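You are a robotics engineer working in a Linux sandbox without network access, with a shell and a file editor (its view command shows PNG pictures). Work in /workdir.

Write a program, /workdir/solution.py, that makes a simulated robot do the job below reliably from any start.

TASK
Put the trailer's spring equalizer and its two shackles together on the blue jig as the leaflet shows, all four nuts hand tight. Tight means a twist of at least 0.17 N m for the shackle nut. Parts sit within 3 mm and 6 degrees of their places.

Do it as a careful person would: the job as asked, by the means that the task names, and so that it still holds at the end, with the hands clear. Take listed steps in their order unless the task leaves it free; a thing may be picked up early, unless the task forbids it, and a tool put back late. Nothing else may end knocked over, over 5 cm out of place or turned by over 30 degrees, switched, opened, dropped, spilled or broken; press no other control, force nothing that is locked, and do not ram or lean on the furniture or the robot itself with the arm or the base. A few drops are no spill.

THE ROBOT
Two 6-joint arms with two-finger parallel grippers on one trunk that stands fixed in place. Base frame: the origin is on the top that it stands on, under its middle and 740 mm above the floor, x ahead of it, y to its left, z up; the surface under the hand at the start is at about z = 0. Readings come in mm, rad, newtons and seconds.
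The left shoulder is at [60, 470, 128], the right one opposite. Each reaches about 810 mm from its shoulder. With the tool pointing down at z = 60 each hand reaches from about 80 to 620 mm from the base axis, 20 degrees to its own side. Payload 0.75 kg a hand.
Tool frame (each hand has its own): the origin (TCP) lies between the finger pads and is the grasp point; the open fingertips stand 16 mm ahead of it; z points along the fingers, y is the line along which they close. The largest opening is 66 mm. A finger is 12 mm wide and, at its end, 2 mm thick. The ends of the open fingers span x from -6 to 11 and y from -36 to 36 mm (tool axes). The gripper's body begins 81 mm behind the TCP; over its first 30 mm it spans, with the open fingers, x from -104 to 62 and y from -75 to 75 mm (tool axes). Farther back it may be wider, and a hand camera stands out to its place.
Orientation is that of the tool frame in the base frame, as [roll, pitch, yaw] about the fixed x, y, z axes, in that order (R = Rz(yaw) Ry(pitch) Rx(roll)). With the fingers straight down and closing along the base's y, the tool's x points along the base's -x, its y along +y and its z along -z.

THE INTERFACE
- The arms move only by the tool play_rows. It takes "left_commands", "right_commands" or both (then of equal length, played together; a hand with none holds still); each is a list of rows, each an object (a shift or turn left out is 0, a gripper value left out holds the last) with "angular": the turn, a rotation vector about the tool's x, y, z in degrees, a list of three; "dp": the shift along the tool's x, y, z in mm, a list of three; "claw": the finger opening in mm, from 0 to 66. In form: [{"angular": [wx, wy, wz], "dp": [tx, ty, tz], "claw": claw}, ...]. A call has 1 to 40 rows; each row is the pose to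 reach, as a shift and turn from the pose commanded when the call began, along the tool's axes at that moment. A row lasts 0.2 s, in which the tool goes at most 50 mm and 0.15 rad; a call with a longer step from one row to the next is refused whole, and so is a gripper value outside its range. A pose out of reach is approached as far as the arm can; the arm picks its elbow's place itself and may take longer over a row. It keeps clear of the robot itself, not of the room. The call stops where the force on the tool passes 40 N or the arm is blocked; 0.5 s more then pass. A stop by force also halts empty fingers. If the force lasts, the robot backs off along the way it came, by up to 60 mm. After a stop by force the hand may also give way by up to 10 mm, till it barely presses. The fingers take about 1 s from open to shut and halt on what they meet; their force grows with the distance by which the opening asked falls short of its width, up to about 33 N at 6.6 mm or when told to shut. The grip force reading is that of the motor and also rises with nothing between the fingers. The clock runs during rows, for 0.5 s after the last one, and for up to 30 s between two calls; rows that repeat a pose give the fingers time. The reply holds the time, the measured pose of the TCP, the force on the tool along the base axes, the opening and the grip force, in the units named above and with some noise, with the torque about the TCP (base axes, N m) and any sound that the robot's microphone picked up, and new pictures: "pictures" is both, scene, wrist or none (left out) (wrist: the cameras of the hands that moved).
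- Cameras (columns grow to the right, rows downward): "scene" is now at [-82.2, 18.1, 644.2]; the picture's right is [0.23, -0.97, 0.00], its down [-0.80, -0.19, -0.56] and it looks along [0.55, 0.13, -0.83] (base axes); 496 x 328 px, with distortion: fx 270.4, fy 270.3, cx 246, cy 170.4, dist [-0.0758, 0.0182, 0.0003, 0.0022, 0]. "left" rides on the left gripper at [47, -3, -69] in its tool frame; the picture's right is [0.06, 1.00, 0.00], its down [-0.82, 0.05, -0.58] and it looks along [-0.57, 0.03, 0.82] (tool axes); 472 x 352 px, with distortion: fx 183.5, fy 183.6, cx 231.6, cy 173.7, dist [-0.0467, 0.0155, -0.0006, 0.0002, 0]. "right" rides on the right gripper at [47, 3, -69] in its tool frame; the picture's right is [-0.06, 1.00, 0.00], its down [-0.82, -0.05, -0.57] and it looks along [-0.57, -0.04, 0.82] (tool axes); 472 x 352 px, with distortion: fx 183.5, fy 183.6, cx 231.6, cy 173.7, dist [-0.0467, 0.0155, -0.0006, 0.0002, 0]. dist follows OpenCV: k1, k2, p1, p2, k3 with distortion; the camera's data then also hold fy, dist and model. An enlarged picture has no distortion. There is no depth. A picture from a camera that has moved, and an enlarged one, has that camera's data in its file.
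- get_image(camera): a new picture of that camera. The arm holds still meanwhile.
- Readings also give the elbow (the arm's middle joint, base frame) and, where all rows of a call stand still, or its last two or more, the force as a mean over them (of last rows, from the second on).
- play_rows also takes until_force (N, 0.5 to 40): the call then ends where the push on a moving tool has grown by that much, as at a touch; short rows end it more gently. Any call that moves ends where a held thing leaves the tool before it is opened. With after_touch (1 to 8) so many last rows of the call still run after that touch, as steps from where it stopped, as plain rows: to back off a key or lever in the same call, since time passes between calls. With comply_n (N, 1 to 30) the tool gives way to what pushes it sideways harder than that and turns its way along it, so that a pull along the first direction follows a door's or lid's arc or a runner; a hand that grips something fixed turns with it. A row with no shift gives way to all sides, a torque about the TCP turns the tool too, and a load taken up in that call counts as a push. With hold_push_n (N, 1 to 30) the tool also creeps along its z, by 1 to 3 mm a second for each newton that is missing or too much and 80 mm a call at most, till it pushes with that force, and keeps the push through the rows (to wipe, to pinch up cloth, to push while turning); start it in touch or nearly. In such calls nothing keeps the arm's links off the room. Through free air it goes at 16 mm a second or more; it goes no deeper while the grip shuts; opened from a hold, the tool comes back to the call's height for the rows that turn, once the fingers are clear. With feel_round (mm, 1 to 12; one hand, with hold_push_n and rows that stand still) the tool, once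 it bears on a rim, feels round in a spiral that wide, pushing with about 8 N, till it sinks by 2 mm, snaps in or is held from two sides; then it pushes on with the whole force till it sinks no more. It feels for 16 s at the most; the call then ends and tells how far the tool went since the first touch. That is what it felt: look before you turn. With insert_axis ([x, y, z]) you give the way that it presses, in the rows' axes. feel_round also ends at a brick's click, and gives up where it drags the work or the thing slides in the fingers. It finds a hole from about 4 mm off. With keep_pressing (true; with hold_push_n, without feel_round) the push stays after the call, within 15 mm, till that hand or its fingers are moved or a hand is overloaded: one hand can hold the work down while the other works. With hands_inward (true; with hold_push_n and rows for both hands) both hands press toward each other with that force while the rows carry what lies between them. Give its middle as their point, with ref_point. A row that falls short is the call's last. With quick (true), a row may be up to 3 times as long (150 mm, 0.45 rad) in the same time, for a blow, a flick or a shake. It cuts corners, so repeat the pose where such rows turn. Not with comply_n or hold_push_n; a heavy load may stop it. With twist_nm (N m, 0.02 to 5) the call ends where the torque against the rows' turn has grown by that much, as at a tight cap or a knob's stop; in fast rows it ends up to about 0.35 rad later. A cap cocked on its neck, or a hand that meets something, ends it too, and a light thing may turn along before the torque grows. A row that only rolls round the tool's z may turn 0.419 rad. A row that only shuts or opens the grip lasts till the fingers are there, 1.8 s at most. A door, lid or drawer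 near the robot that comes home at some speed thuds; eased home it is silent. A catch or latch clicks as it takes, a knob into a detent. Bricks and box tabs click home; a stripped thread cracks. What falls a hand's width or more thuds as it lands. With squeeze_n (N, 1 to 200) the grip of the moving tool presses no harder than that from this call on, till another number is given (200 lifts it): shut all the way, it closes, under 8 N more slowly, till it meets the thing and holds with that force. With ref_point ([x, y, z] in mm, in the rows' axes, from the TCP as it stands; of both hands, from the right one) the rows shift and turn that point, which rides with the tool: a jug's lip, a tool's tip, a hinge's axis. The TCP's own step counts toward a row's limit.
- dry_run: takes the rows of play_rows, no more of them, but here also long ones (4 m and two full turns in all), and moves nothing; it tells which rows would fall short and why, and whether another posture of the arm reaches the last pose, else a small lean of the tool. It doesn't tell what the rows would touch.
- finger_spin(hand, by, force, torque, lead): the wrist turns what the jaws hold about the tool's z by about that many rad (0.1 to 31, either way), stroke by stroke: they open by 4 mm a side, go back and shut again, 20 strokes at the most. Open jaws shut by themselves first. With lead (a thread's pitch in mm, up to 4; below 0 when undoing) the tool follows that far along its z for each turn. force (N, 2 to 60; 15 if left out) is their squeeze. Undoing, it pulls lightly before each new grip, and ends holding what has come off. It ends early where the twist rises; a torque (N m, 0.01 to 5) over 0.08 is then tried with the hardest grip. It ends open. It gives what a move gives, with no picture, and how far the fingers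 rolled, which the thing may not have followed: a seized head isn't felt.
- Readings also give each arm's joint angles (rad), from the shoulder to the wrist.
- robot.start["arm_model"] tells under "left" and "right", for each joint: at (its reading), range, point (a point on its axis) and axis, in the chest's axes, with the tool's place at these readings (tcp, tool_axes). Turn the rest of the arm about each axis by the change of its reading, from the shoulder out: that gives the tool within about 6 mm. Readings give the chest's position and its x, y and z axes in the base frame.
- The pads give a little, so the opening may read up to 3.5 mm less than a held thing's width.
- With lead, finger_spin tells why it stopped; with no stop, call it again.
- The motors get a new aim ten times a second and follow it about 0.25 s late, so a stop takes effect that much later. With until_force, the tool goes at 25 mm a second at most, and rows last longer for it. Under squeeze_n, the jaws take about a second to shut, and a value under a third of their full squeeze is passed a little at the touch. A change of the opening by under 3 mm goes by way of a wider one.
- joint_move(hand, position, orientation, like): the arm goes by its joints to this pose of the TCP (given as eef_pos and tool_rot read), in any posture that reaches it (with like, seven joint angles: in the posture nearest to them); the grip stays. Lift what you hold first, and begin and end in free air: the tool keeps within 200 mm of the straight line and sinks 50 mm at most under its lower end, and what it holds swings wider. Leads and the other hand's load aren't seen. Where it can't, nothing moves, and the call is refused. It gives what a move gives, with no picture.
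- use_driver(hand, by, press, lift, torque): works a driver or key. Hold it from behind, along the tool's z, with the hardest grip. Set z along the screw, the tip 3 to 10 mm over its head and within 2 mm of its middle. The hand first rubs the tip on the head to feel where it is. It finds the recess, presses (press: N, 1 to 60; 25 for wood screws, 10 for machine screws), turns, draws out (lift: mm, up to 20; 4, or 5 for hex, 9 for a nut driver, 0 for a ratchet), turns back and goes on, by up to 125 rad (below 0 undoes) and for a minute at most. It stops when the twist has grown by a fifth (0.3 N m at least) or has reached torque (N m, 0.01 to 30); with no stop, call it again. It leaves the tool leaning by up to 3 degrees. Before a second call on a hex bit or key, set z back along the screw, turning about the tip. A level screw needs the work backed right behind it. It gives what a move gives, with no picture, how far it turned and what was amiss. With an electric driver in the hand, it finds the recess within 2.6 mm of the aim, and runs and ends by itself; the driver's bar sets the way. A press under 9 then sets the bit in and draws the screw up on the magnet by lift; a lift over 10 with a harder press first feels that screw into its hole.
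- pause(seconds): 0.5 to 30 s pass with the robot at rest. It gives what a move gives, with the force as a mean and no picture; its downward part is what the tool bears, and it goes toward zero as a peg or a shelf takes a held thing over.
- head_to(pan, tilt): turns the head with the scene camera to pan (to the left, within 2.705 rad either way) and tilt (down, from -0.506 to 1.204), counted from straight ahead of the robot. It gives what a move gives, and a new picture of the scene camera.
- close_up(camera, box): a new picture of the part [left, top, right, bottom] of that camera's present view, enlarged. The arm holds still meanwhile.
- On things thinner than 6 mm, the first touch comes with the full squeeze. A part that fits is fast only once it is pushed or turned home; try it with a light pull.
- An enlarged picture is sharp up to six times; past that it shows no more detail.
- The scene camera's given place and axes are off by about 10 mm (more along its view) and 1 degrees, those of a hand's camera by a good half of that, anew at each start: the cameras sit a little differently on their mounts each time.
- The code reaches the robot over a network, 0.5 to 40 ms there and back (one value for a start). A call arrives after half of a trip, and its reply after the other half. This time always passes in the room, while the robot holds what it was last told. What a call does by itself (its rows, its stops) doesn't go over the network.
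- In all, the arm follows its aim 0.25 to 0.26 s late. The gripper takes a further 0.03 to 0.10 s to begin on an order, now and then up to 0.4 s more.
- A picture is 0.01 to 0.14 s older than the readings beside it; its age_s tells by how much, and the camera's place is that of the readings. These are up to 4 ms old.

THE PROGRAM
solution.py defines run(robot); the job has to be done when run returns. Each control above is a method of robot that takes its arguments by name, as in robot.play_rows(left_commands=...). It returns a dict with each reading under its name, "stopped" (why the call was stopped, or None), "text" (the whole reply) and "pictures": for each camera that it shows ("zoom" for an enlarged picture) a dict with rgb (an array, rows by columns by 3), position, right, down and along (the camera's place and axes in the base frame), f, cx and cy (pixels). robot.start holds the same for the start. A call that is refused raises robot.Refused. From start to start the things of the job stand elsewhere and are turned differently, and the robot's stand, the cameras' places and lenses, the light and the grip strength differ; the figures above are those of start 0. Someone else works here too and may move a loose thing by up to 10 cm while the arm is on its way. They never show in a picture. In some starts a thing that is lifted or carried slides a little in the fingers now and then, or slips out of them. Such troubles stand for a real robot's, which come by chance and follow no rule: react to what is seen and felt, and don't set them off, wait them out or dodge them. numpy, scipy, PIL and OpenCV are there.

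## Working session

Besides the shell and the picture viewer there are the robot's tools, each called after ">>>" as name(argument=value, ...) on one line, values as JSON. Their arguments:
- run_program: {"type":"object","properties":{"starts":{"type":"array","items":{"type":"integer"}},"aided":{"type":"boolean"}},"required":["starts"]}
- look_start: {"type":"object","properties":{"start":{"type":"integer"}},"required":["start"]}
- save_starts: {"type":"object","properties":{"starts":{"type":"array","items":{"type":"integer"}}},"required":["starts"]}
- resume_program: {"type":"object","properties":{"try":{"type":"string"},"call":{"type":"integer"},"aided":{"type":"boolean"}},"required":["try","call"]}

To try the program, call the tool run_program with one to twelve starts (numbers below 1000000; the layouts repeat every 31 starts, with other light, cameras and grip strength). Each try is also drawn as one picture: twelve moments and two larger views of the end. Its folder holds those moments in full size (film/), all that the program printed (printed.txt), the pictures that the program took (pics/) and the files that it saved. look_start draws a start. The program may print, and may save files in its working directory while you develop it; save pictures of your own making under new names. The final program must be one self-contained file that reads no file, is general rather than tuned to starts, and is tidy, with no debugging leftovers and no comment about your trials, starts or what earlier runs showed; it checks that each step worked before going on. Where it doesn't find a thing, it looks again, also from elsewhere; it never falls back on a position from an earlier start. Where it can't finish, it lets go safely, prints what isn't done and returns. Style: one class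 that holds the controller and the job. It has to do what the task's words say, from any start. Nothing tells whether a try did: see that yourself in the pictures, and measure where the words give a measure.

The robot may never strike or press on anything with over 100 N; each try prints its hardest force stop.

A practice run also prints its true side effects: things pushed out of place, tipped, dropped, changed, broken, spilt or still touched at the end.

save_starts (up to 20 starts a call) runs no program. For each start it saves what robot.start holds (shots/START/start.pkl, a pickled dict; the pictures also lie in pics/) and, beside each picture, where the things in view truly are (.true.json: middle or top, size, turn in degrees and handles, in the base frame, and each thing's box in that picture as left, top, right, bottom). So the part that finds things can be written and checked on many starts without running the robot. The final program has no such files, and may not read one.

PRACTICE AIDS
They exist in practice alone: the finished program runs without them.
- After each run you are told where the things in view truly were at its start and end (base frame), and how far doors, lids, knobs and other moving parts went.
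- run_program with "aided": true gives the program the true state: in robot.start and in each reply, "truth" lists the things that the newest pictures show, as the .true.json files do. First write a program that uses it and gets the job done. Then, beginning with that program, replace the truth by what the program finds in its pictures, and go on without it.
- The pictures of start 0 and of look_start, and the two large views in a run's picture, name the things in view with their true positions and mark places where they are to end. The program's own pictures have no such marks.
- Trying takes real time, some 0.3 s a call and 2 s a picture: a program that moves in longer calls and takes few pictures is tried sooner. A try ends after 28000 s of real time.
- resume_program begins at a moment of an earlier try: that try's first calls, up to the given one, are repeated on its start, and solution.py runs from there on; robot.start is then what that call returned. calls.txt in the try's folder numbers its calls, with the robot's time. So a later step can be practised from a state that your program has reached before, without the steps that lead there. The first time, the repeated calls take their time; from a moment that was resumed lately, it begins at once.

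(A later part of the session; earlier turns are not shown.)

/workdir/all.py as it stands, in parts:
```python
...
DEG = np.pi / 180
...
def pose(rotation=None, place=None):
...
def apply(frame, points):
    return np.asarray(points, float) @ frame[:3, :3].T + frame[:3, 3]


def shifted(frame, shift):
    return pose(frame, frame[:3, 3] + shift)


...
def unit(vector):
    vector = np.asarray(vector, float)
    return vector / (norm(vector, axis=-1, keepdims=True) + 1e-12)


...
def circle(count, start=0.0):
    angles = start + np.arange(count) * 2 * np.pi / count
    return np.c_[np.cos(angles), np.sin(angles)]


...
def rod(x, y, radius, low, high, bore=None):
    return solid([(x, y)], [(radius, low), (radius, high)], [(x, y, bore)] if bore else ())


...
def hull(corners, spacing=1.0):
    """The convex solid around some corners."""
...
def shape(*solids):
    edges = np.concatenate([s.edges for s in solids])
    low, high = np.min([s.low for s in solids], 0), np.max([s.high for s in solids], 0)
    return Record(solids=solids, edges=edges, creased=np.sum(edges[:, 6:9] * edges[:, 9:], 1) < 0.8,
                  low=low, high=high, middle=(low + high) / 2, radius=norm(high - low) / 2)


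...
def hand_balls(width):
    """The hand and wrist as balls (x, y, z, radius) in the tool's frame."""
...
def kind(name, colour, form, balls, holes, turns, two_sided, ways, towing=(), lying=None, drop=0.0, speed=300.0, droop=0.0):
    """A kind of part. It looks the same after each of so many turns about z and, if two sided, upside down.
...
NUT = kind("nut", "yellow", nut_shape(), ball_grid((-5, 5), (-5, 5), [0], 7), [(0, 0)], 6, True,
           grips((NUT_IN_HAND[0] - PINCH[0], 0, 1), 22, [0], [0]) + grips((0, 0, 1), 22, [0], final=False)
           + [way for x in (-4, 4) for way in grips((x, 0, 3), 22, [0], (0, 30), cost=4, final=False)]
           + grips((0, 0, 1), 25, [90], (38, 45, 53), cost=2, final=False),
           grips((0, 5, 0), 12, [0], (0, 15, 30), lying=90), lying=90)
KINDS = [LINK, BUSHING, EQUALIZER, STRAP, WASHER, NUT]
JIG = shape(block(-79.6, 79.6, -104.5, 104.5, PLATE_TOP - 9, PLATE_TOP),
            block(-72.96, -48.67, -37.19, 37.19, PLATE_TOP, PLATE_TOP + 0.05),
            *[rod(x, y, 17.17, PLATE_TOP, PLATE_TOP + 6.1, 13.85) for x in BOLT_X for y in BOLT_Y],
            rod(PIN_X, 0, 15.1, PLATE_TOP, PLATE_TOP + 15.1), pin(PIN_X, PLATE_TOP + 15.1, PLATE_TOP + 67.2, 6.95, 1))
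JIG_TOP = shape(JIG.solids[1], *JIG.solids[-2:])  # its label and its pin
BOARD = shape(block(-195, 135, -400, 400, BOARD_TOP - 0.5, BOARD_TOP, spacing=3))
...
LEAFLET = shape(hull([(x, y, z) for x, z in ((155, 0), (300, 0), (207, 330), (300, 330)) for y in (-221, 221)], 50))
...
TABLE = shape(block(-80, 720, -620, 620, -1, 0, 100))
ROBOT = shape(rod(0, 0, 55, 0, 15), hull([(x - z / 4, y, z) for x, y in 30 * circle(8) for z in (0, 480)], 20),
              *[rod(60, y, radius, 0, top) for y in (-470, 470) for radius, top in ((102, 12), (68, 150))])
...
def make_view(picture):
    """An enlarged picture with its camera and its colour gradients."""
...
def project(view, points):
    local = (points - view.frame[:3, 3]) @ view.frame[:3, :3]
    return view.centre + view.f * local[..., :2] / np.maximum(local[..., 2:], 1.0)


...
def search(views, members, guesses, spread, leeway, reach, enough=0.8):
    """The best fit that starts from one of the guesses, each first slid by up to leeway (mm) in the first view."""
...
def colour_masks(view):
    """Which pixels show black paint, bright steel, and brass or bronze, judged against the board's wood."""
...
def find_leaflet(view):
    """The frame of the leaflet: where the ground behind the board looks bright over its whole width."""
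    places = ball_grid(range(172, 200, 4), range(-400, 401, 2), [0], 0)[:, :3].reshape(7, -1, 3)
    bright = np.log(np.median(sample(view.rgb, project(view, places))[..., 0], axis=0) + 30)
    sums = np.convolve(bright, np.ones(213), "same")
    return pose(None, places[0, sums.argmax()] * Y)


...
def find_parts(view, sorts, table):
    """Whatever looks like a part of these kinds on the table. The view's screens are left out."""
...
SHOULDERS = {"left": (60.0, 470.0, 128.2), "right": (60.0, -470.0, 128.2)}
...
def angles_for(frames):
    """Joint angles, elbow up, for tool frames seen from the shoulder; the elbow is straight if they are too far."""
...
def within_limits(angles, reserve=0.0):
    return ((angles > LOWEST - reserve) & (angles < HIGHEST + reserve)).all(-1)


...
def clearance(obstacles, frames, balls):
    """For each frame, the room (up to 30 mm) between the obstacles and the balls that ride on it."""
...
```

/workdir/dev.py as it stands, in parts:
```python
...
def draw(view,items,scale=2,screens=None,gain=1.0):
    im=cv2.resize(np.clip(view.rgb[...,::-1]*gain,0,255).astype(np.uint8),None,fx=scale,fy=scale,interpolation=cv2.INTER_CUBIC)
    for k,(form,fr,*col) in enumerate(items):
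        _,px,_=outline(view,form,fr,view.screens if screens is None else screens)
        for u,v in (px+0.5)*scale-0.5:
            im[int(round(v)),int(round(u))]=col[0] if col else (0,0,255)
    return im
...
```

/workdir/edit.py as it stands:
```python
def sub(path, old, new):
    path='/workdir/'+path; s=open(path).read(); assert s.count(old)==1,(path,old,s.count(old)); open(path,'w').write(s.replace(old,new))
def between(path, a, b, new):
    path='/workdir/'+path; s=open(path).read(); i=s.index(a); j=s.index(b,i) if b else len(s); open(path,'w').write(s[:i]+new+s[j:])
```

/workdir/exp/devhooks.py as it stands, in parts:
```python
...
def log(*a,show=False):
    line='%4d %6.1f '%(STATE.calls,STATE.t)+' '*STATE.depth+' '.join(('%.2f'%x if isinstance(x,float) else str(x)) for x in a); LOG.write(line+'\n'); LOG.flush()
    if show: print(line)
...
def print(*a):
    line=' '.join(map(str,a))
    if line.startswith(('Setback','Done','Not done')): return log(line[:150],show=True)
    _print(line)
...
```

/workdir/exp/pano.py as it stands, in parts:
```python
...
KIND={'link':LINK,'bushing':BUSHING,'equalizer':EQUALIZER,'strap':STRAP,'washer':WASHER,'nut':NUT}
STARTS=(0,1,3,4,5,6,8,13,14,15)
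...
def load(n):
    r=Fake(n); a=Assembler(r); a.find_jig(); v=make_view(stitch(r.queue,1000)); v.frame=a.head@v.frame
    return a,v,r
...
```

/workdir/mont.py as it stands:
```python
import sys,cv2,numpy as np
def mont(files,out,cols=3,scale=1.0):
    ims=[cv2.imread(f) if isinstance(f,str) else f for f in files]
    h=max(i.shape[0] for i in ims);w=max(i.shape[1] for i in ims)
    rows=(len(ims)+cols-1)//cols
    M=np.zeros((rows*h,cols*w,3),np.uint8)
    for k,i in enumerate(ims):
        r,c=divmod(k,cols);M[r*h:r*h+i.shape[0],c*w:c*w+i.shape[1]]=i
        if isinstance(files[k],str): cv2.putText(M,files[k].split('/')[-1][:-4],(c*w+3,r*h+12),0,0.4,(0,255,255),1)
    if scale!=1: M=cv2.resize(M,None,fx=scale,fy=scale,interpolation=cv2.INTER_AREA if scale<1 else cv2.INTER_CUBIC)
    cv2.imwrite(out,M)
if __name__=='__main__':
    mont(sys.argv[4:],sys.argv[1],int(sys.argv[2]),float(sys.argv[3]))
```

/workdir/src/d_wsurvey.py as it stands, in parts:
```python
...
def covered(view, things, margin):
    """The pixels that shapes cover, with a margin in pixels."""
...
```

>>> run_program(starts=[8,31,36,34,46,32,33,35], aided=true)

```text
start 8: the program ran to its end; ended at 52 s after 97 calls; force stops 0; side effects: none; picture: runs/024_start8/film.png
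truly, at the start (base frame, mm): black equalizer middle [435.0, 220.0, 31.0], turned -90.0 degrees; two bolt shackle link middle [287.0, 183.0, 51.0], turned 8.0 degrees; shackle strap middle [410.0, -210.0, 22.0], turned -90.0 degrees; two bolt shackle link middle [361.0, 436.0, 12.0], turned 81.0 degrees; shackle strap middle [410.0, -275.0, 22.0], turned -90.0 degrees; bronze bushing middle [130.0, 220.0, 11.0], turned -90.0 degrees; bronze bushing middle [192.0, 39.0, 31.0], turned 179.0 degrees; bronze bushing middle [323.0, 309.0, 31.0], turned 158.0 degrees; bronze bushing middle [61.0, 260.0, 22.0], turned 112.0 degrees; bronze bushing middle [387.0, 102.0, 31.0], turned 22.0 degrees; shackle washer middle [300.0, -200.0, 19.0], turned -90.0 degrees; shackle washer middle [300.0, -255.0, 19.0], turned -90.0 degrees; shackle washer middle [300.0, -310.0, 19.0], turned -90.0 degrees; shackle washer middle [300.0, -365.0, 19.0], turned -90.0 degrees; shackle nut middle [148.0, -26.0, 6.0], turned 99.0 degrees; shackle nut middle [101.0, -113.0, 6.0], turned 159.0 degrees
truly, at the end (base frame, mm): black equalizer middle [435.0, 220.0, 31.0], turned -90.0 degrees; two bolt shackle link middle [287.0, 183.0, 51.0], turned 8.0 degrees; shackle strap middle [410.0, -210.0, 22.0], turned -90.0 degrees; two bolt shackle link middle [361.0, 436.0, 12.0], turned 81.0 degrees; shackle strap middle [410.0, -275.0, 22.0], turned -90.0 degrees; bronze bushing middle [130.0, 220.0, 11.0], turned -90.0 degrees; bronze bushing middle [192.0, 39.0, 31.0], turned 179.0 degrees; bronze bushing middle [323.0, 309.0, 31.0], turned 158.0 degrees; bronze bushing middle [387.0, 102.0, 31.0], turned 22.0 degrees; shackle washer middle [300.0, -200.0, 19.0], turned -90.0 degrees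; shackle washer middle [300.0, -255.0, 19.0], turned -90.0 degrees; shackle washer middle [300.0, -310.0, 19.0], turned -90.0 degrees; shackle washer middle [300.0, -365.0, 19.0], turned -90.0 degrees; shackle nut middle [148.0, -26.0, 6.0], turned 99.0 degrees; shackle nut middle [101.0, -113.0, 6.0], turned 159.0 degrees; shackle nut middle [231.0, -24.0, 15.0], turned -143.0 degrees

start 31: the program ran to its end; ended at 48 s after 97 calls; force stops 0; side effects: none; picture: runs/024_start31/film.png
truly, at the start (base frame, mm): black equalizer middle [418.0, 268.0, 31.0], turned 178.0 degrees; two bolt shackle link middle [293.0, 493.0, 12.0], turned -102.0 degrees; shackle strap middle [460.0, -160.0, 22.0], turned -90.0 degrees; two bolt shackle link middle [252.0, -49.0, 51.0], turned -128.0 degrees; shackle strap middle [460.0, -225.0, 22.0], turned -90.0 degrees; bronze bushing middle [278.0, 59.0, 31.0], turned 60.0 degrees; bronze bushing middle [231.0, 272.0, 31.0], turned -127.0 degrees; bronze bushing middle [164.0, 315.0, 22.0], turned -114.0 degrees; bronze bushing middle [219.0, 56.0, 31.0], turned 135.0 degrees; bronze bushing middle [361.0, 385.0, 31.0], turned -112.0 degrees; shackle washer middle [350.0, -150.0, 19.0], turned -90.0 degrees; shackle washer middle [350.0, -205.0, 19.0], turned -90.0 degrees; shackle washer middle [350.0, -260.0, 19.0], turned -90.0 degrees; shackle washer middle [350.0, -315.0, 19.0], turned -90.0 degrees; shackle nut middle [417.0, -292.0, 15.0], turned 26.0 degrees; shackle nut middle [195.0, -351.0, 11.0], turned -98.0 degrees
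truly, at the end (base frame, mm): black equalizer middle [418.0, 268.0, 31.0], turned 178.0 degrees; two bolt shackle link middle [293.0, 493.0, 12.0], turned -102.0 degrees; shackle strap middle [460.0, -160.0, 22.0], turned -90.0 degrees; two bolt shackle link middle [252.0, -49.0, 51.0], turned -128.0 degrees; shackle strap middle [460.0, -225.0, 22.0], turned -90.0 degrees; bronze bushing middle [278.0, 59.0, 31.0], turned 60.0 degrees; bronze bushing middle [231.0, 272.0, 31.0], turned -127.0 degrees; bronze bushing middle [164.0, 315.0, 22.0], turned -114.0 degrees; bronze bushing middle [219.0, 56.0, 31.0], turned 135.0 degrees; bronze bushing middle [361.0, 385.0, 31.0], turned -112.0 degrees; shackle washer middle [350.0, -150.0, 19.0], turned -90.0 degrees; shackle washer middle [350.0, -205.0, 19.0], turned -90.0 degrees; shackle washer middle [350.0, -260.0, 19.0], turned -90.0 degrees; shackle washer middle [350.0, -315.0, 19.0], turned -90.0 degrees; shackle nut middle [417.0, -292.0, 15.0], turned 26.0 degrees; shackle nut middle [195.0, -351.0, 11.0], turned -98.0 degrees

start 36: the program ran to its end; ended at 51 s after 97 calls; force stops 0; side effects: none; picture: runs/024_start36/film.png
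truly, at the start (base frame, mm): black equalizer middle [483.0, 282.0, 31.0], turned 37.0 degrees; two bolt shackle link middle [78.0, 315.0, 12.0], turned 162.0 degrees; shackle strap middle [410.0, -210.0, 22.0], turned -90.0 degrees; two bolt shackle link middle [86.0, 93.0, 12.0], turned 178.0 degrees; shackle strap middle [410.0, -275.0, 22.0], turned -90.0 degrees; bronze bushing middle [276.0, 238.0, 31.0], turned 143.0 degrees; bronze bushing middle [173.0, 403.0, 11.0], turned 179.0 degrees; bronze bushing middle [334.0, 334.0, 31.0], turned -4.0 degrees; bronze bushing middle [319.0, 189.0, 31.0], turned 172.0 degrees; bronze bushing middle [228.0, 331.0, 31.0], turned -126.0 degrees; shackle washer middle [300.0, -200.0, 19.0], turned -90.0 degrees; shackle washer middle [300.0, -255.0, 19.0], turned -90.0 degrees; shackle washer middle [300.0, -310.0, 19.0], turned -90.0 degrees; shackle washer middle [300.0, -365.0, 19.0], turned -90.0 degrees; shackle nut middle [500.0, -312.0, 11.0], turned 157.0 degrees; shackle nut middle [150.0, -80.0, 11.0], turned 80.0 degrees
truly, at the end (base frame, mm): black equalizer middle [483.0, 282.0, 31.0], turned 37.0 degrees; two bolt shackle link middle [78.0, 315.0, 12.0], turned 162.0 degrees; shackle strap middle [410.0, -210.0, 22.0], turned -90.0 degrees; two bolt shackle link middle [86.0, 93.0, 12.0], turned 178.0 degrees; shackle strap middle [410.0, -275.0, 22.0], turned -90.0 degrees; bronze bushing middle [276.0, 238.0, 31.0], turned 143.0 degrees; bronze bushing middle [173.0, 403.0, 11.0], turned 179.0 degrees; bronze bushing middle [334.0, 334.0, 31.0], turned -4.0 degrees; bronze bushing middle [319.0, 189.0, 31.0], turned 172.0 degrees; bronze bushing middle [228.0, 331.0, 31.0], turned -126.0 degrees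; shackle washer middle [300.0, -200.0, 19.0], turned -90.0 degrees; shackle washer middle [300.0, -255.0, 19.0], turned -90.0 degrees; shackle washer middle [300.0, -310.0, 19.0], turned -90.0 degrees; shackle washer middle [300.0, -365.0, 19.0], turned -90.0 degrees; shackle nut middle [500.0, -312.0, 11.0], turned 157.0 degrees; shackle nut middle [150.0, -80.0, 11.0], turned 80.0 degrees

start 34: the program ran to its end; ended at 16 s after 186 calls; force stops 0; side effects: none; picture: runs/024_start34/film.png
truly, at the start (base frame, mm): black equalizer middle [435.0, 170.0, 31.0], turned -90.0 degrees; two bolt shackle link middle [201.0, -24.0, 51.0], turned 54.0 degrees; shackle strap middle [410.0, -260.0, 22.0], turned -90.0 degrees; two bolt shackle link middle [319.0, 124.0, 51.0], turned 76.0 degrees; shackle strap middle [410.0, -325.0, 22.0], turned -90.0 degrees; bronze bushing middle [425.0, 53.0, 31.0], turned 84.0 degrees; bronze bushing middle [202.0, 62.0, 31.0], turned 22.0 degrees; bronze bushing middle [100.0, 5.0, 22.0], turned 19.0 degrees; bronze bushing middle [502.0, 230.0, 22.0], turned 151.0 degrees; bronze bushing middle [407.0, 291.0, 31.0], turned -109.0 degrees; shackle washer middle [300.0, -250.0, 19.0], turned -90.0 degrees; shackle washer middle [300.0, -305.0, 19.0], turned -90.0 degrees; shackle washer middle [300.0, -360.0, 19.0], turned -90.0 degrees; shackle washer middle [300.0, -415.0, 19.0], turned -90.0 degrees; shackle nut middle [188.0, -310.0, 15.0], turned 57.0 degrees; shackle nut middle [178.0, -476.0, 15.0], turned 142.0 degrees
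truly, at the end (base frame, mm): black equalizer middle [435.0, 170.0, 31.0], turned -90.0 degrees; two bolt shackle link middle [201.0, -24.0, 51.0], turned 54.0 degrees; shackle strap middle [410.0, -260.0, 22.0], turned -90.0 degrees; two bolt shackle link middle [319.0, 124.0, 51.0], turned 76.0 degrees; shackle strap middle [410.0, -325.0, 22.0], turned -90.0 degrees; bronze bushing middle [425.0, 53.0, 31.0], turned 84.0 degrees; bronze bushing middle [202.0, 62.0, 31.0], turned 22.0 degrees; bronze bushing middle [100.0, 5.0, 22.0], turned 19.0 degrees; bronze bushing middle [502.0, 230.0, 22.0], turned 151.0 degrees; bronze bushing middle [407.0, 291.0, 31.0], turned -109.0 degrees; shackle washer middle [300.0, -250.0, 19.0], turned -90.0 degrees; shackle washer middle [300.0, -305.0, 19.0], turned -90.0 degrees; shackle washer middle [300.0, -360.0, 19.0], turned -90.0 degrees; shackle washer middle [300.0, -415.0, 19.0], turned -90.0 degrees; shackle nut middle [188.0, -310.0, 15.0], turned 57.0 degrees; shackle nut middle [178.0, -476.0, 15.0], turned 142.0 degrees
right hand would fall short: row 13, 14, 15 (row 13: the arm would meet the robot's body; short by 8.0 mm and 0.0 rad; no clear posture reaches the last pose from here)

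start 46: the program ran to its end; ended at 52 s after 97 calls; force stops 0; side effects: none; picture: runs/024_start46/film.png
truly, at the start (base frame, mm): black equalizer middle [494.0, 143.0, 31.0], turned 94.0 degrees; two bolt shackle link middle [383.0, 84.0, 51.0], turned 171.0 degrees; shackle strap middle [460.0, -260.0, 22.0], turned -90.0 degrees; two bolt shackle link middle [384.0, 397.0, 12.0], turned -79.0 degrees; shackle strap middle [460.0, -325.0, 22.0], turned -90.0 degrees; bronze bushing middle [399.0, 175.0, 31.0], turned 26.0 degrees; bronze bushing middle [342.0, 162.0, 31.0], turned -8.0 degrees; bronze bushing middle [226.0, -31.0, 31.0], turned -24.0 degrees; bronze bushing middle [350.0, 216.0, 31.0], turned 97.0 degrees; bronze bushing middle [276.0, -150.0, 31.0], turned -176.0 degrees; shackle washer middle [350.0, -250.0, 19.0], turned -90.0 degrees; shackle washer middle [350.0, -305.0, 19.0], turned -90.0 degrees; shackle washer middle [350.0, -360.0, 19.0], turned -90.0 degrees; shackle washer middle [350.0, -415.0, 19.0], turned -90.0 degrees; shackle nut middle [282.0, -6.0, 15.0], turned 143.0 degrees; shackle nut middle [231.0, -361.0, 15.0], turned 149.0 degrees
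truly, at the end (base frame, mm): black equalizer middle [494.0, 143.0, 31.0], turned 94.0 degrees; two bolt shackle link middle [383.0, 84.0, 51.0], turned 171.0 degrees; shackle strap middle [460.0, -260.0, 22.0], turned -90.0 degrees; two bolt shackle link middle [384.0, 397.0, 12.0], turned -79.0 degrees; shackle strap middle [460.0, -325.0, 22.0], turned -90.0 degrees; bronze bushing middle [399.0, 175.0, 31.0], turned 26.0 degrees; bronze bushing middle [342.0, 162.0, 31.0], turned -8.0 degrees; bronze bushing middle [226.0, -31.0, 31.0], turned -24.0 degrees; bronze bushing middle [350.0, 216.0, 31.0], turned 97.0 degrees; bronze bushing middle [276.0, -150.0, 31.0], turned -176.0 degrees; shackle washer middle [350.0, -250.0, 19.0], turned -90.0 degrees; shackle washer middle [350.0, -305.0, 19.0], turned -90.0 degrees; shackle washer middle [350.0, -360.0, 19.0], turned -90.0 degrees; shackle washer middle [350.0, -415.0, 19.0], turned -90.0 degrees; shackle nut middle [282.0, -6.0, 15.0], turned 143.0 degrees; shackle nut middle [231.0, -361.0, 15.0], turned 149.0 degrees

start 32: the program ran to its end; ended at 16 s after 26 calls; force stops 0; side effects: none; picture: runs/024_start32/film.png
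truly, at the start (base frame, mm): black equalizer middle [411.0, 327.0, 31.0], turned -94.0 degrees; two bolt shackle link middle [441.0, 128.0, 51.0], turned -133.0 degrees; shackle strap middle [410.0, -210.0, 22.0], turned -90.0 degrees; two bolt shackle link middle [169.0, -63.0, 51.0], turned 150.0 degrees; shackle strap middle [410.0, -275.0, 22.0], turned -90.0 degrees; bronze bushing middle [351.0, 181.0, 31.0], turned -167.0 degrees; bronze bushing middle [97.0, 84.0, 22.0], turned -109.0 degrees; bronze bushing middle [233.0, 20.0, 31.0], turned -14.0 degrees; bronze bushing middle [124.0, 303.0, 22.0], turned -114.0 degrees; bronze bushing middle [179.0, -154.0, 31.0], turned 163.0 degrees; shackle washer middle [300.0, -200.0, 19.0], turned -90.0 degrees; shackle washer middle [300.0, -255.0, 19.0], turned -90.0 degrees; shackle washer middle [300.0, -310.0, 19.0], turned -90.0 degrees; shackle washer middle [300.0, -365.0, 19.0], turned -90.0 degrees; shackle nut middle [233.0, -418.0, 15.0], turned 13.0 degrees; shackle nut middle [152.0, 32.0, 11.0], turned 36.0 degrees
truly, at the end (base frame, mm): black equalizer middle [411.0, 327.0, 31.0], turned -94.0 degrees; two bolt shackle link middle [441.0, 128.0, 51.0], turned -133.0 degrees; shackle strap middle [410.0, -210.0, 22.0], turned -90.0 degrees; two bolt shackle link middle [169.0, -63.0, 51.0], turned 150.0 degrees; shackle strap middle [410.0, -275.0, 22.0], turned -90.0 degrees; bronze bushing middle [351.0, 181.0, 31.0], turned -167.0 degrees; bronze bushing middle [97.0, 84.0, 22.0], turned -109.0 degrees; bronze bushing middle [233.0, 20.0, 31.0], turned -14.0 degrees; bronze bushing middle [124.0, 303.0, 22.0], turned -114.0 degrees; bronze bushing middle [179.0, -154.0, 31.0], turned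 163.0 degrees; shackle washer middle [300.0, -200.0, 19.0], turned -90.0 degrees; shackle washer middle [300.0, -255.0, 19.0], turned -90.0 degrees; shackle washer middle [300.0, -310.0, 19.0], turned -90.0 degrees; shackle washer middle [300.0, -365.0, 19.0], turned -90.0 degrees; shackle nut middle [233.0, -418.0, 15.0], turned 13.0 degrees; shackle nut middle [152.0, 32.0, 11.0], turned 36.0 degrees

start 33: the program ran to its end; ended at 17 s after 26 calls; force stops 0; side effects: none; picture: runs/024_start33/film.png
truly, at the start (base frame, mm): black equalizer middle [435.0, 220.0, 31.0], turned -90.0 degrees; two bolt shackle link middle [41.0, 216.0, 42.0], turned 52.0 degrees; shackle strap middle [410.0, -210.0, 22.0], turned -90.0 degrees; two bolt shackle link middle [189.0, 38.0, 51.0], turned 119.0 degrees; shackle strap middle [410.0, -275.0, 22.0], turned -90.0 degrees; bronze bushing middle [277.0, 233.0, 31.0], turned -177.0 degrees; bronze bushing middle [351.0, 363.0, 31.0], turned 158.0 degrees; bronze bushing middle [257.0, 283.0, 31.0], turned 46.0 degrees; bronze bushing middle [172.0, -42.0, 31.0], turned 5.0 degrees; bronze bushing middle [164.0, 282.0, 31.0], turned -90.0 degrees; shackle washer middle [300.0, -200.0, 19.0], turned -90.0 degrees; shackle washer middle [300.0, -255.0, 19.0], turned -90.0 degrees; shackle washer middle [300.0, -310.0, 19.0], turned -90.0 degrees; shackle washer middle [300.0, -365.0, 19.0], turned -90.0 degrees; shackle nut middle [185.0, -347.0, 15.0], turned -33.0 degrees; shackle nut middle [240.0, -385.0, 15.0], turned -178.0 degrees
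truly, at the end (base frame, mm): black equalizer middle [435.0, 220.0, 31.0], turned -90.0 degrees; two bolt shackle link middle [41.0, 216.0, 42.0], turned 52.0 degrees; shackle strap middle [410.0, -210.0, 22.0], turned -90.0 degrees; two bolt shackle link middle [189.0, 38.0, 51.0], turned 119.0 degrees; shackle strap middle [410.0, -275.0, 22.0], turned -90.0 degrees; bronze bushing middle [277.0, 233.0, 31.0], turned -177.0 degrees; bronze bushing middle [351.0, 363.0, 31.0], turned 158.0 degrees; bronze bushing middle [257.0, 283.0, 31.0], turned 46.0 degrees; bronze bushing middle [172.0, -42.0, 31.0], turned 5.0 degrees; bronze bushing middle [164.0, 282.0, 31.0], turned -90.0 degrees; shackle washer middle [300.0, -200.0, 19.0], turned -90.0 degrees; shackle washer middle [300.0, -255.0, 19.0], turned -90.0 degrees; shackle washer middle [300.0, -310.0, 19.0], turned -90.0 degrees; shackle washer middle [300.0, -365.0, 19.0], turned -90.0 degrees; shackle nut middle [185.0, -347.0, 15.0], turned -33.0 degrees; shackle nut middle [240.0, -385.0, 15.0], turned -178.0 degrees

start 35: the program ran to its end; ended at 15 s after 26 calls; force stops 0; side effects: none; picture: runs/024_start35/film.png
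truly, at the start (base frame, mm): black equalizer middle [385.0, 220.0, 31.0], turned -90.0 degrees; two bolt shackle link middle [158.0, 79.0, 51.0], turned 101.0 degrees; shackle strap middle [360.0, -210.0, 22.0], turned -90.0 degrees; two bolt shackle link middle [193.0, 164.0, 51.0], turned -118.0 degrees; shackle strap middle [360.0, -275.0, 22.0], turned -90.0 degrees; bronze bushing middle [362.0, 103.0, 31.0], turned -145.0 degrees; bronze bushing middle [-6.0, 73.0, 22.0], turned -93.0 degrees; bronze bushing middle [111.0, 300.0, 31.0], turned -122.0 degrees; bronze bushing middle [69.0, 231.0, 22.0], turned -143.0 degrees; bronze bushing middle [198.0, 318.0, 31.0], turned -54.0 degrees; shackle washer middle [250.0, -200.0, 19.0], turned -90.0 degrees; shackle washer middle [250.0, -255.0, 19.0], turned -90.0 degrees; shackle washer middle [250.0, -310.0, 19.0], turned -90.0 degrees; shackle washer middle [250.0, -365.0, 19.0], turned -90.0 degrees; shackle nut middle [111.0, -109.0, 15.0], turned 130.0 degrees; shackle nut middle [172.0, -373.0, 15.0], turned 108.0 degrees
truly, at the end (base frame, mm): black equalizer middle [385.0, 220.0, 31.0], turned -90.0 degrees; two bolt shackle link middle [158.0, 79.0, 51.0], turned 101.0 degrees; shackle strap middle [360.0, -210.0, 22.0], turned -90.0 degrees; two bolt shackle link middle [193.0, 164.0, 51.0], turned -118.0 degrees; shackle strap middle [360.0, -275.0, 22.0], turned -90.0 degrees; bronze bushing middle [362.0, 103.0, 31.0], turned -145.0 degrees; bronze bushing middle [-6.0, 73.0, 22.0], turned -93.0 degrees; bronze bushing middle [111.0, 300.0, 31.0], turned -122.0 degrees; bronze bushing middle [69.0, 231.0, 22.0], turned -143.0 degrees; bronze bushing middle [198.0, 318.0, 31.0], turned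 -54.0 degrees; shackle washer middle [250.0, -200.0, 19.0], turned -90.0 degrees; shackle washer middle [250.0, -255.0, 19.0], turned -90.0 degrees; shackle washer middle [250.0, -310.0, 19.0], turned -90.0 degrees; shackle washer middle [250.0, -365.0, 19.0], turned -90.0 degrees; shackle nut middle [111.0, -109.0, 15.0], turned 130.0 degrees; shackle nut middle [172.0, -373.0, 15.0], turned 108.0 degrees
```

```bash
cd /workdir && cat > exp/dry.py <<'EOF'
from dev import *
import re
res=pickle.load(open('runs/024_start34/dry.pkl','rb'))
last=None
for c,hd,z,sl,yaw,F,t in res:
    m=re.search(r"row (\d+): the arm would meet the robot's body",t); room=clearance([(ROBOT,np.eye(4))],F,hand_balls(44)); ok=within_limits(angles_for(inv(pose(None,SHOULDERS['right']))@F))
    rr=norm(F[:,:2,3]-c,axis=1); mine=rr[np.argmax((room<=2)|~ok)] if ((room<=2)|~ok).any() else 0
    if last!=(c,hd,z,sl): print('\n',c,hd,z,sl,end=': '); last=(c,hd,z,sl)
    print('%3s/%3d'%('%d'%round(rr[int(m.group(1))-1]) if m else ('?' if 'short' in t else '-'),round(mine)),end='  ')
EOF
./py exp/dry.py
```

```text
 (60, -470) 60 18 0: 130/130  150/130  170/140    ?/140    ?/250  150/140  170/140  170/130  
 (60, -470) 60 18 30: 110/110  130/130  160/140    ?/180  250/250  190/180  180/140  140/130  
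 (60, -470) 60 70 0: 120/130  140/130  150/140    ?/130    ?/250  130/130  150/140  150/130  
 (60, -470) 60 70 30: 120/  0  130/  0  150/140    ?/170    ?/250  150/170  160/140  140/  0  
 (60, -470) 10 18 0: 130/130  170/130  170/140  160/140    ?/250  170/140  170/140  160/130  
 (60, -470) 10 18 30: 110/110  140/130  180/140  190/180  250/250  200/180  170/140  140/130  
 (60, -470) 10 70 0: 120/130  150/130  150/140  140/130    ?/250  150/130  150/140  140/130  
 (60, -470) 10 70 30: 120/  0  140/  0  160/140  160/170    ?/250  160/170  150/140  140/  0  
 (0, 0) -80 18 0:  80/190   90/ 80  100/100   90/100  120/120   90/110    ?/100    ?/100  
 (0, 0) -80 18 30:   -/190   80/ 80  100/ 80  130/120  180/180  130/130    ?/100    ?/ 80  
 (0, 0) -80 70 0:  60/190   60/ 70   80/ 90   70/ 90  120/120   80/110    ?/ 90    ?/ 90  
 (0, 0) -80 70 30:   -/110   60/  0   70/ 60  110/110  170/170  100/130    ?/100    ?/ 50  
 (0, 0) 0 18 0:  80/ 70   90/ 80  100/ 80   90/ 70  110/100    ?/ 70  100/150   90/ 80  
 (0, 0) 0 18 30:   -/ 60   80/ 80  100/ 80  120/110  180/160    ?/110  100/ 80   80/ 80  
 (0, 0) 0 70 0:  60/ 60   60/ 50   80/ 60   60/ 50  100/ 90    ?/ 50    ?/150   60/ 50  
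 (0, 0) 0 70 30:   -/  0   60/  0   80/ 60  100/100  160/150    ?/100   80/ 90   60/  0  
 (0, 0) 50 18 0:   ?/240    ?/240    ?/240    ?/240    ?/240    ?/240    ?/240    ?/240  
 (0, 0) 50 18 30:   ?/240    ?/240    ?/240    ?/240    ?/170  130/110    ?/240    ?/240  
 (0, 0) 50 70 0:   ?/240    ?/240    ?/240    ?/240    ?/240    ?/240    ?/240    ?/240  
 (0, 0) 50 70 30:   ?/240    ?/240    ?/240    ?/240    ?/160  100/100    ?/240    ?/240  
```

```bash
cd /workdir && cat > exp/dry2.py <<'EOF'
from dev import *
import re
res=pickle.load(open('runs/024_start34/dry.pkl','rb'))
D=[]
for c,hd,z,sl,yaw,F,t in res:
    m=re.search(r"row (\d+): the arm would meet the robot's body; short by ([\d.]+)",t)
    if m and int(m.group(1))>1:
        k=int(m.group(1))-1; f=shifted(F[k],unit(F[0][:3,3]-F[1][:3,3])*min(10,float(m.group(2)))); D.append((c,f))
for c,cands in (((60,-470),[(r,h,r2,h2) for r in range(70,130,4) for h in range(50,130,10) for r2 in (50,60,68) for h2 in (150,170,190)]),((0,0),[(r,h,r2,0) for r in range(40,80,4) for h in range(20,130,10) for r2 in (24,30,36)])):
  for w in (44,66):
    F=np.array([f for cc,f in D if cc==c]); out=[]
    for r,h,r2,h2 in cands:
        S=shape(rod(*c,r,0,h),rod(*c,r2,0,h2)) if c[0] else shape(rod(0,0,r,0,h),hull([(x - z / 4, y, z) for x, y in r2 * circle(8) for z in (0, 480)], 20))
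        room=clearance([(S,np.eye(4))],F,hand_balls(w))-2; out.append((room.std(),room.mean(),room.min(),room.max(),r,h,r2,h2))
    print(c,w,np.array(sorted(out,key=lambda o:np.hypot(o[0],o[1]))[:3]))
EOF
./py exp/dry2.py
```

```text
(60, -470) 44 [[  6.4   -1.09 -17.61  10.05 118.    80.    50.   150.  ]
 [  6.4   -1.09 -17.61  10.05 118.    80.    50.   170.  ]
 [  6.4   -1.09 -17.61  10.05 118.    80.    50.   190.  ]]
(60, -470) 66 [[  5.26  -0.06 -13.61   9.75 114.    70.    50.   150.  ]
 [  5.26  -0.06 -13.61   9.75 114.    70.    50.   170.  ]
 [  5.26  -0.06 -13.61   9.75 114.    70.    50.   190.  ]]
(0, 0) 44 [[  7.19   1.26 -21.4   19.02  60.    50.    24.     0.  ]
 [  7.41  -0.88 -26.92  13.61  60.    50.    30.     0.  ]
 [  7.13   2.41 -21.4   19.02  56.    50.    24.     0.  ]]
(0, 0) 66 [[  7.54  -0.47 -26.92  13.61  52.    50.    30.     0.  ]
 [  7.33   1.9  -21.4   19.02  52.    50.    24.     0.  ]
 [  7.71   0.33 -26.92  13.61  48.    50.    30.     0.  ]]
```

```bash
cd /workdir && sed -i 's/for r in range(70,130,4) for h in range(50,130,10) for r2 in (50,60,68) for h2 in (150,170,190)/for r in range(100,140,3) for h in range(50,110,10) for r2 in (68,) for h2 in (10,20,30,40)/; s/rod(\*c,r,0,h),rod(\*c,r2,0,h2)/rod(*c,r,h2,h),rod(*c,r2,0,150),rod(*c,102,0,12)/; s/(r,h,r2,0) for r in range(40,80,4) for h in range(20,130,10) for r2 in (24,30,36)/(r,h,r2,h2) for r in range(40,80,4) for h in range(50,130,10) for r2 in (24,30,36) for h2 in (10,20,30,40)/; s/shape(rod(0,0,r,0,h),/shape(rod(0,0,55,0,15),rod(0,0,r,h2,h),/; s/for w in (44,66)/for w in (44,)/' exp/dry2.py && ./py exp/dry2.py
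```

```text
(60, -470) 44 [[  4.77  -1.75 -18.8    3.66 136.    50.    68.    40.  ]
 [  5.02  -1.14 -18.8    6.66 133.    50.    68.    40.  ]
 [  4.75  -2.06 -18.8    3.37 139.    50.    68.    40.  ]]
(0, 0) 44 [[  7.09   1.44 -21.4   19.02  60.    50.    24.    40.  ]
 [  7.13   1.35 -21.4   19.02  60.    50.    24.    30.  ]
 [  7.17   1.3  -21.4   19.02  60.    50.    24.    20.  ]]
```

```bash
cd /workdir && cat > exp/surv2.py <<'EOF'
from pano import *
def views(tag):
    if int(tag[:3])==21:
        a,v,r=load(int(tag[4:])); return [v],r.T,a.base
    out,T0,base=pickle.load(open(f'runs/{tag[:3]}_start{tag[4:]}/data.pkl','rb')); T=[]
    for t in T0:
        if not any(norm(np.array(t['centre'])-o['centre'])<3 for o in T): T.append(t)
    J=np.array(max([t['centre'] for t in T if 'strap' in t['name']],key=lambda c:c[1]))*[1,1,0]+[-55,175,0]
    for t in T: t['at']=t['centre']-J; t['kind']=KIND[t['name'].split()[-1]]
    return [make_view(dict(rgb=cv2.imdecode(o['png'],1),position=o['frame'][:3,3],right=o['frame'][:3,0],down=o['frame'][:3,1],along=o['frame'][:3,2],f=o['f'],cx=o['centre'][0]+.5,cy=o['centre'][1]+.5)) for o in out],T,base
ALL=['021_%d'%s for s in STARTS]+[d[5:8]+'_'+d.split('start')[1][:-9] for d in sorted(glob.glob('runs/02[4-9]*/data.pkl'))]
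if __name__=='__main__':
  for tag in ALL[int(sys.argv[1])::2] if len(sys.argv[1])==1 else sys.argv[1:]:
    V,T0,base=views(tag); leaf=find_leaflet(V[0])
    for n,v in enumerate(V):
        t0=time.time(); v.screens=[(JIG_TOP,np.eye(4),.5),(LEAFLET,leaf,0),(ROBOT,base,0)]
        F=find_parts(v,KINDS,(TABLE,base)); out=[]; T=[t for t in T0 if ((project(v,t['at'])>40)&(project(v,t['at'])<v.size-40)).all()]; E=[]
        for p in F:
            m=apply(p.frame,p.kind.shape.middle); t=min([t for t in T0 if t['kind'] is p.kind],key=lambda t:norm(t['at']-m),default=None)
            tilt=np.arccos(abs(p.frame[2,2]).clip(0,1))/DEG
            if p.merit<.75: continue
            if p.kind is NUT and p.merit>1.05 and tilt<3 and tag<'022' and (t is None or norm(t['at']-m)>15): E.append((0,p.merit)); continue
            if t is None or norm(t['at']-m)>15: out.append('FALSE %s %.2f %.2f %s'%(p.kind.name[:2],p.merit,p.score,m.astype(int))); continue
            T=[x for x in T if x is not t]; tt=min(t['tilt'],180-t['tilt']); E.append((norm(m-t['at']),p.merit))
            if norm(m-t['at'])>7 or abs(tilt-tt)>12 or p.merit<.9: out.append('%s %.2f %.2f %.0fmm %d/%d'%(p.kind.name[:2],p.merit,p.score,norm(m-t['at']),tilt,tt))
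        print(tag,n,'%.0fs'%(time.time()-t0),len(E),'; '.join(out+['MISS %s %s'%(t['kind'].name[:2],t['at'].astype(int)) for t in T]),flush=True)
        cv2.imwrite(f'pics/p{tag}_{n}.png',draw(v,[(p.kind.shape,p.frame) for p in F],1,[],1.3))
EOF
cat > both <<'EOF'
#!/bin/bash
(timeout 570 ./py $1 0 > /tmp/r1.txt 2>&1 & timeout 570 ./py $1 1 > /tmp/r2.txt 2>&1; wait; cat /tmp/r1.txt /tmp/r2.txt | sed -E 's/ +/ /g')
EOF
chmod +x both; ./both exp/surv2.py
```

```text
021_0 0 17s 18 
021_3 0 15s 18 
021_5 0 15s 18 
021_8 0 12s 18 li 0.89 0.76 1mm 82/82
021_14 0 17s 18 
024_31 0 12s 15 st 0.89 0.79 1mm 0/0; FALSE nu 1.18 0.83 [-310 -105 5]; FALSE nu 1.20 0.73 [ 69 -310 15]; MISS li [-112 478 12]
024_31 1 9s 12 MISS li [-112 478 12]
024_31 2 9s 8 FALSE nu 1.12 0.76 [-309 -105 5]; FALSE nu 1.20 0.71 [ 69 -309 15]; MISS eq [ 13 253 31]; MISS st [ 55 -175 22]; MISS li [-153 -64 51]; MISS st [ 55 -240 22]
024_31 3 5s 0 FALSE bu 0.93 0.61 [ -19 -118 19]; MISS eq [ 13 253 31]; MISS st [ 55 -175 22]
024_31 4 5s 4 MISS eq [ 13 253 31]; MISS li [-153 -64 51]
024_33 0 12s 16 FALSE nu 1.18 0.72 [-172 -147 15]; FALSE nu 1.09 0.76 [ -80 -411 10]
024_35 0 14s 16 FALSE nu 1.26 0.83 [-183 -145 14]; FALSE nu 1.22 0.77 [ 21 -311 15]
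024_46 0 13s 15 FALSE nu 1.14 0.80 [-226 -37 5]; FALSE nu 1.18 0.85 [ -4 -431 5]; MISS li [-21 482 12]
024_46 1 11s 10 st 0.90 0.83 1mm 0/0; FALSE nu 1.25 0.87 [-226 -37 5]; MISS li [-21 482 12]
024_46 2 11s 15 FALSE nu 1.18 0.84 [-226 -37 5]; FALSE nu 1.08 0.80 [ -4 -431 5]
024_46 3 6s 3 MISS eq [ 89 228 31]; MISS li [-22 169 51]; MISS st [ 55 -175 22]
024_46 4 9s 5 FALSE st 0.76 0.50 [-15 161 12]; FALSE nu 1.21 0.83 [-226 -39 5]; MISS eq [ 89 228 31]; MISS li [-22 169 51]; MISS bu [ -6 260 31]; MISS bu [-63 247 31]
021_1 0 24s 17 FALSE st 1.03 0.74 [ 91 163 15]; MISS li [ 86 163 51]
021_4 0 15s 18 
021_6 0 18s 18 
021_13 0 13s 18 
021_15 0 20s 18 
024_32 0 14s 16 FALSE nu 1.15 0.73 [-184 -189 14]; nu 1.19 0.81 2mm 18/35; FALSE nu 1.23 0.81 [ 17 -387 15]
024_34 0 11s 16 FALSE nu 1.16 0.70 [-107 -91 15]; FALSE nu 1.13 0.81 [-240 -99 5]
024_36 0 12s 16 FALSE nu 1.11 0.75 [-208 2 5]; FALSE nu 1.08 0.77 [-237 -95 5]
024_36 1 11s 14 FALSE nu 1.19 0.80 [-208 2 5]; wa 0.83 0.69 1mm 0/0
024_36 2 9s 11 eq 0.89 0.63 1mm 0/0; FALSE nu 1.11 0.75 [-208 2 5]; FALSE nu 1.09 0.77 [-237 -95 5]
024_36 3 6s 1 MISS eq [128 317 31]; MISS st [ 55 -175 22]; MISS st [ 55 -240 22]
024_36 4 5s 5 FALSE nu 0.87 0.76 [-209 0 5]
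024_8 0 9s 16 FALSE nu 1.23 0.76 [-168 -134 15]; MISS li [ 6 471 12]
024_8 1 9s 14 li 0.89 0.77 1mm 82/82; FALSE nu 1.18 0.72 [-168 -134 15]
024_8 2 11s 13 nu 1.05 0.68 5mm 25/0; FALSE nu 1.21 0.75 [-169 -133 15]
024_8 3 5s 0 FALSE nu 0.75 0.41 [ 62 -343 19]; FALSE nu 0.85 0.53 [ 58 -292 19]; MISS eq [ 80 255 31]; MISS st [ 55 -175 22]; MISS st [ 55 -240 22]; MISS bu [ 32 137 31]
024_8 4 7s 7 li 0.81 0.60 5mm 0/0; nu 1.03 0.76 15mm 0/0; FALSE nu 1.19 0.72 [-165 -129 15]; MISS bu [ 32 137 31]
```

```bash
cd /workdir && sed -i "s/ and tag<'022'//" exp/surv2.py && cat > exp/masks.py <<'EOF'
from surv2 import *
fs=[]
for tag,n,c in (('024_8',0,(6,471,12)),('024_31',0,(-112,478,12)),('024_46',0,(-21,482,12)),('021_1',0,(86,163,51)),('024_31',2,(-153,-64,51)),('024_31',2,(55,-200,22)),('024_31',2,(13,253,31))):
    v=views(tag)[0][n]; M=colour_masks(v); u,w=project(v,np.array(c)).astype(int); w=max(w,110); sl=np.s_[w-110:w+110,max(u-110,0):max(u-110,0)+220]
    im=cv2.imread(f'pics/p{tag}_{n}.png')[sl]; m=(np.dstack([M['steel'],M['yellow'],M['black']])*255).astype(np.uint8)[sl]; fs.append(np.r_[im,m])
cv2.imwrite('pics/a.png',np.concatenate(fs,1))
cv2.imwrite('pics/b.png',cv2.resize(np.concatenate([np.concatenate([cv2.imread(f'pics/p{t}_{n}.png') for n in (3,4)],1) for t in ('024_8','024_46')]),None,fx=.65,fy=.65,interpolation=cv2.INTER_AREA))
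EOF
./py exp/masks.py
```

```text
(no output)
```

View /workdir/pics/a.png

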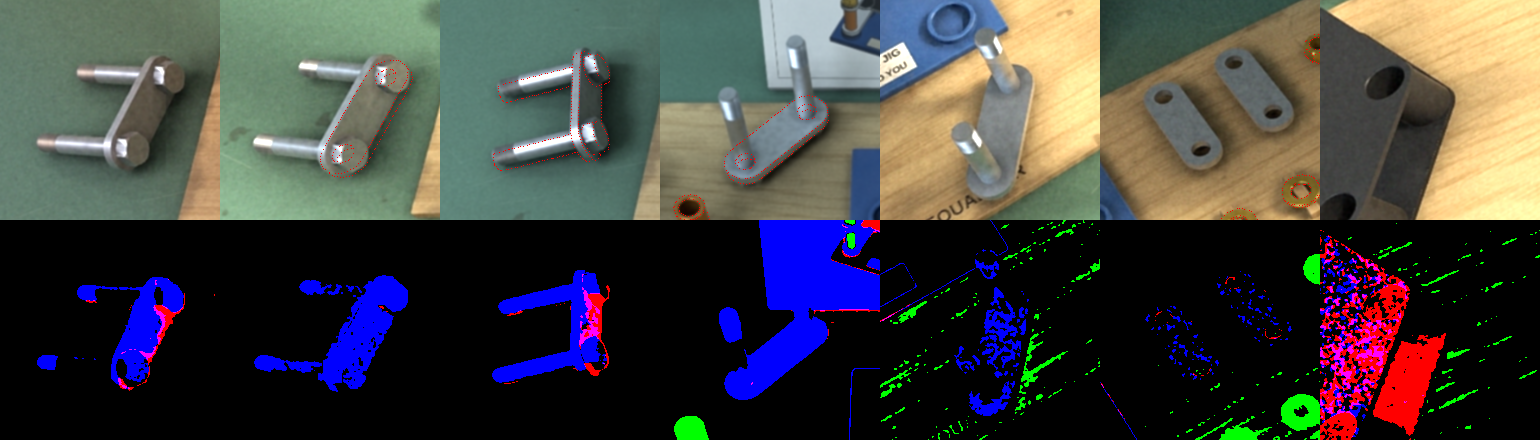

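View /workdir/pics/b.png

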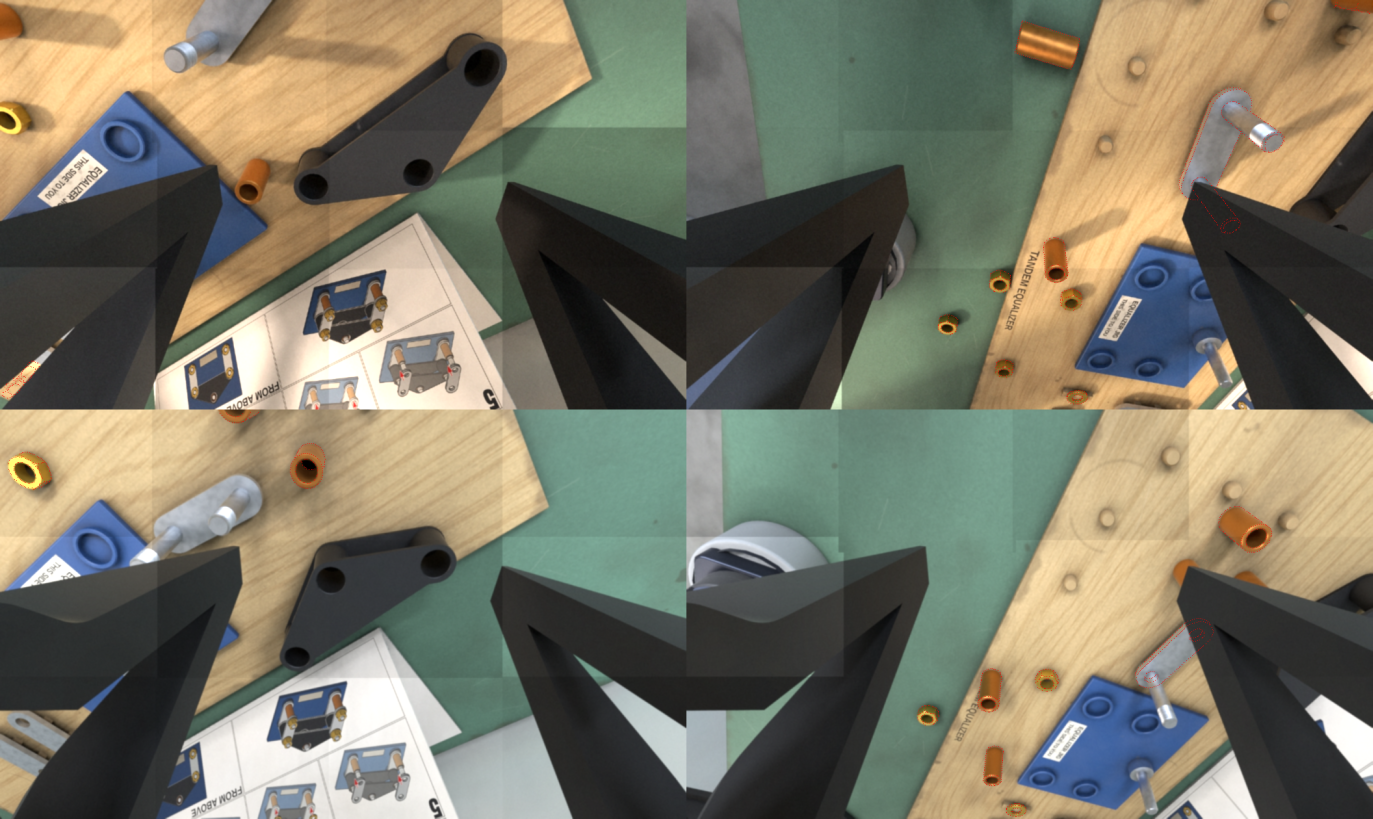

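```bash
cd /workdir && cp src/d_wsurvey.py /tmp/d_wsurvey_old.py && cat > /tmp/e.py <<'EOF'
from edit import *
between('src/d_wsurvey.py','SMALLEST_PATCH','def find_leaflet','''SMALLEST_PATCH = {"grey": 900, "yellow": 180}  # pixels


def usual_colour(logs, region):
    """For each pixel, the median colour of a region round about it."""
    coarse = np.where(region[::8, ::8, None], logs[::8, ::8], np.median(logs[region][::7], axis=0) if region.any() else 0)
    smooth = cv2.medianBlur(np.clip((coarse - 2) * 70, 0, 255).astype(np.uint8), 41)
    return cv2.resize(smooth, logs.shape[1::-1]).astype(np.float32) / 70 + 2


def colour_masks(view, open_ground):
    """Which pixels show grey things, and which brass or bronze, judged against the board, the jig and the mat."""
    logs = np.log(cv2.GaussianBlur(view.rgb, (0, 0), 1) + 8)
    board, jig = (covered(view, [(form, np.eye(4))], 0) for form in (BOARD, JIG))
    grounds = [(board & ~jig, (-4.5, 0, 4.5)), (jig, (2.5, 0, -2.5)), (~board, (7, -7, 0))]
    grey = open_ground
    for region, contrast in grounds:
        near = cv2.dilate(region.astype(np.uint8), np.ones((9, 9))) > 0
        grey = grey & (~near | ((logs - usual_colour(logs, region & open_ground)) @ np.float32(contrast) > 1))
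    red, green, blue = np.moveaxis(logs - usual_colour(logs, grounds[0][0] & open_ground), 2, 0)
    return {"grey": grey & (red - blue < 0.1), "yellow": open_ground & (red - blue > 0.3) & (red - green > -0.12)}


''')
EOF
PYTHONPATH=. python3 /tmp/e.py; cat > exp/masks.py <<'EOF'
from surv2 import *
fs=[]
for tag,n in (('024_8',0),('024_31',0),('024_46',0),('021_1',0),('024_31',2),('021_13',0)):
    V,T,base=views(tag); v=V[n]; v.screens=[(JIG_TOP,np.eye(4),.5),(LEAFLET,find_leaflet(V[0]),0),(ROBOT,base,0)]
    og=covered(v,[(TABLE,base)],0)&~covered(v,v.screens,4); t=time.time(); M=colour_masks(v,og); print(time.time()-t)
    im=(v.rgb[...,::-1]*.5).astype(np.uint8); im[M['grey']]=(255,255,255); im[M['yellow']]=(0,255,255); fs.append(cv2.resize(im,None,fx=.45,fy=.45,interpolation=cv2.INTER_AREA))
cv2.imwrite('pics/a.png',np.concatenate([np.concatenate(fs[i:i+2],1) for i in (0,2,4)]))
EOF
./py exp/masks.py
```

```text
0.2960655689239502
0.20732808113098145
0.2003638744354248
0.20654082298278809
0.3859286308288574
0.2301778793334961
```

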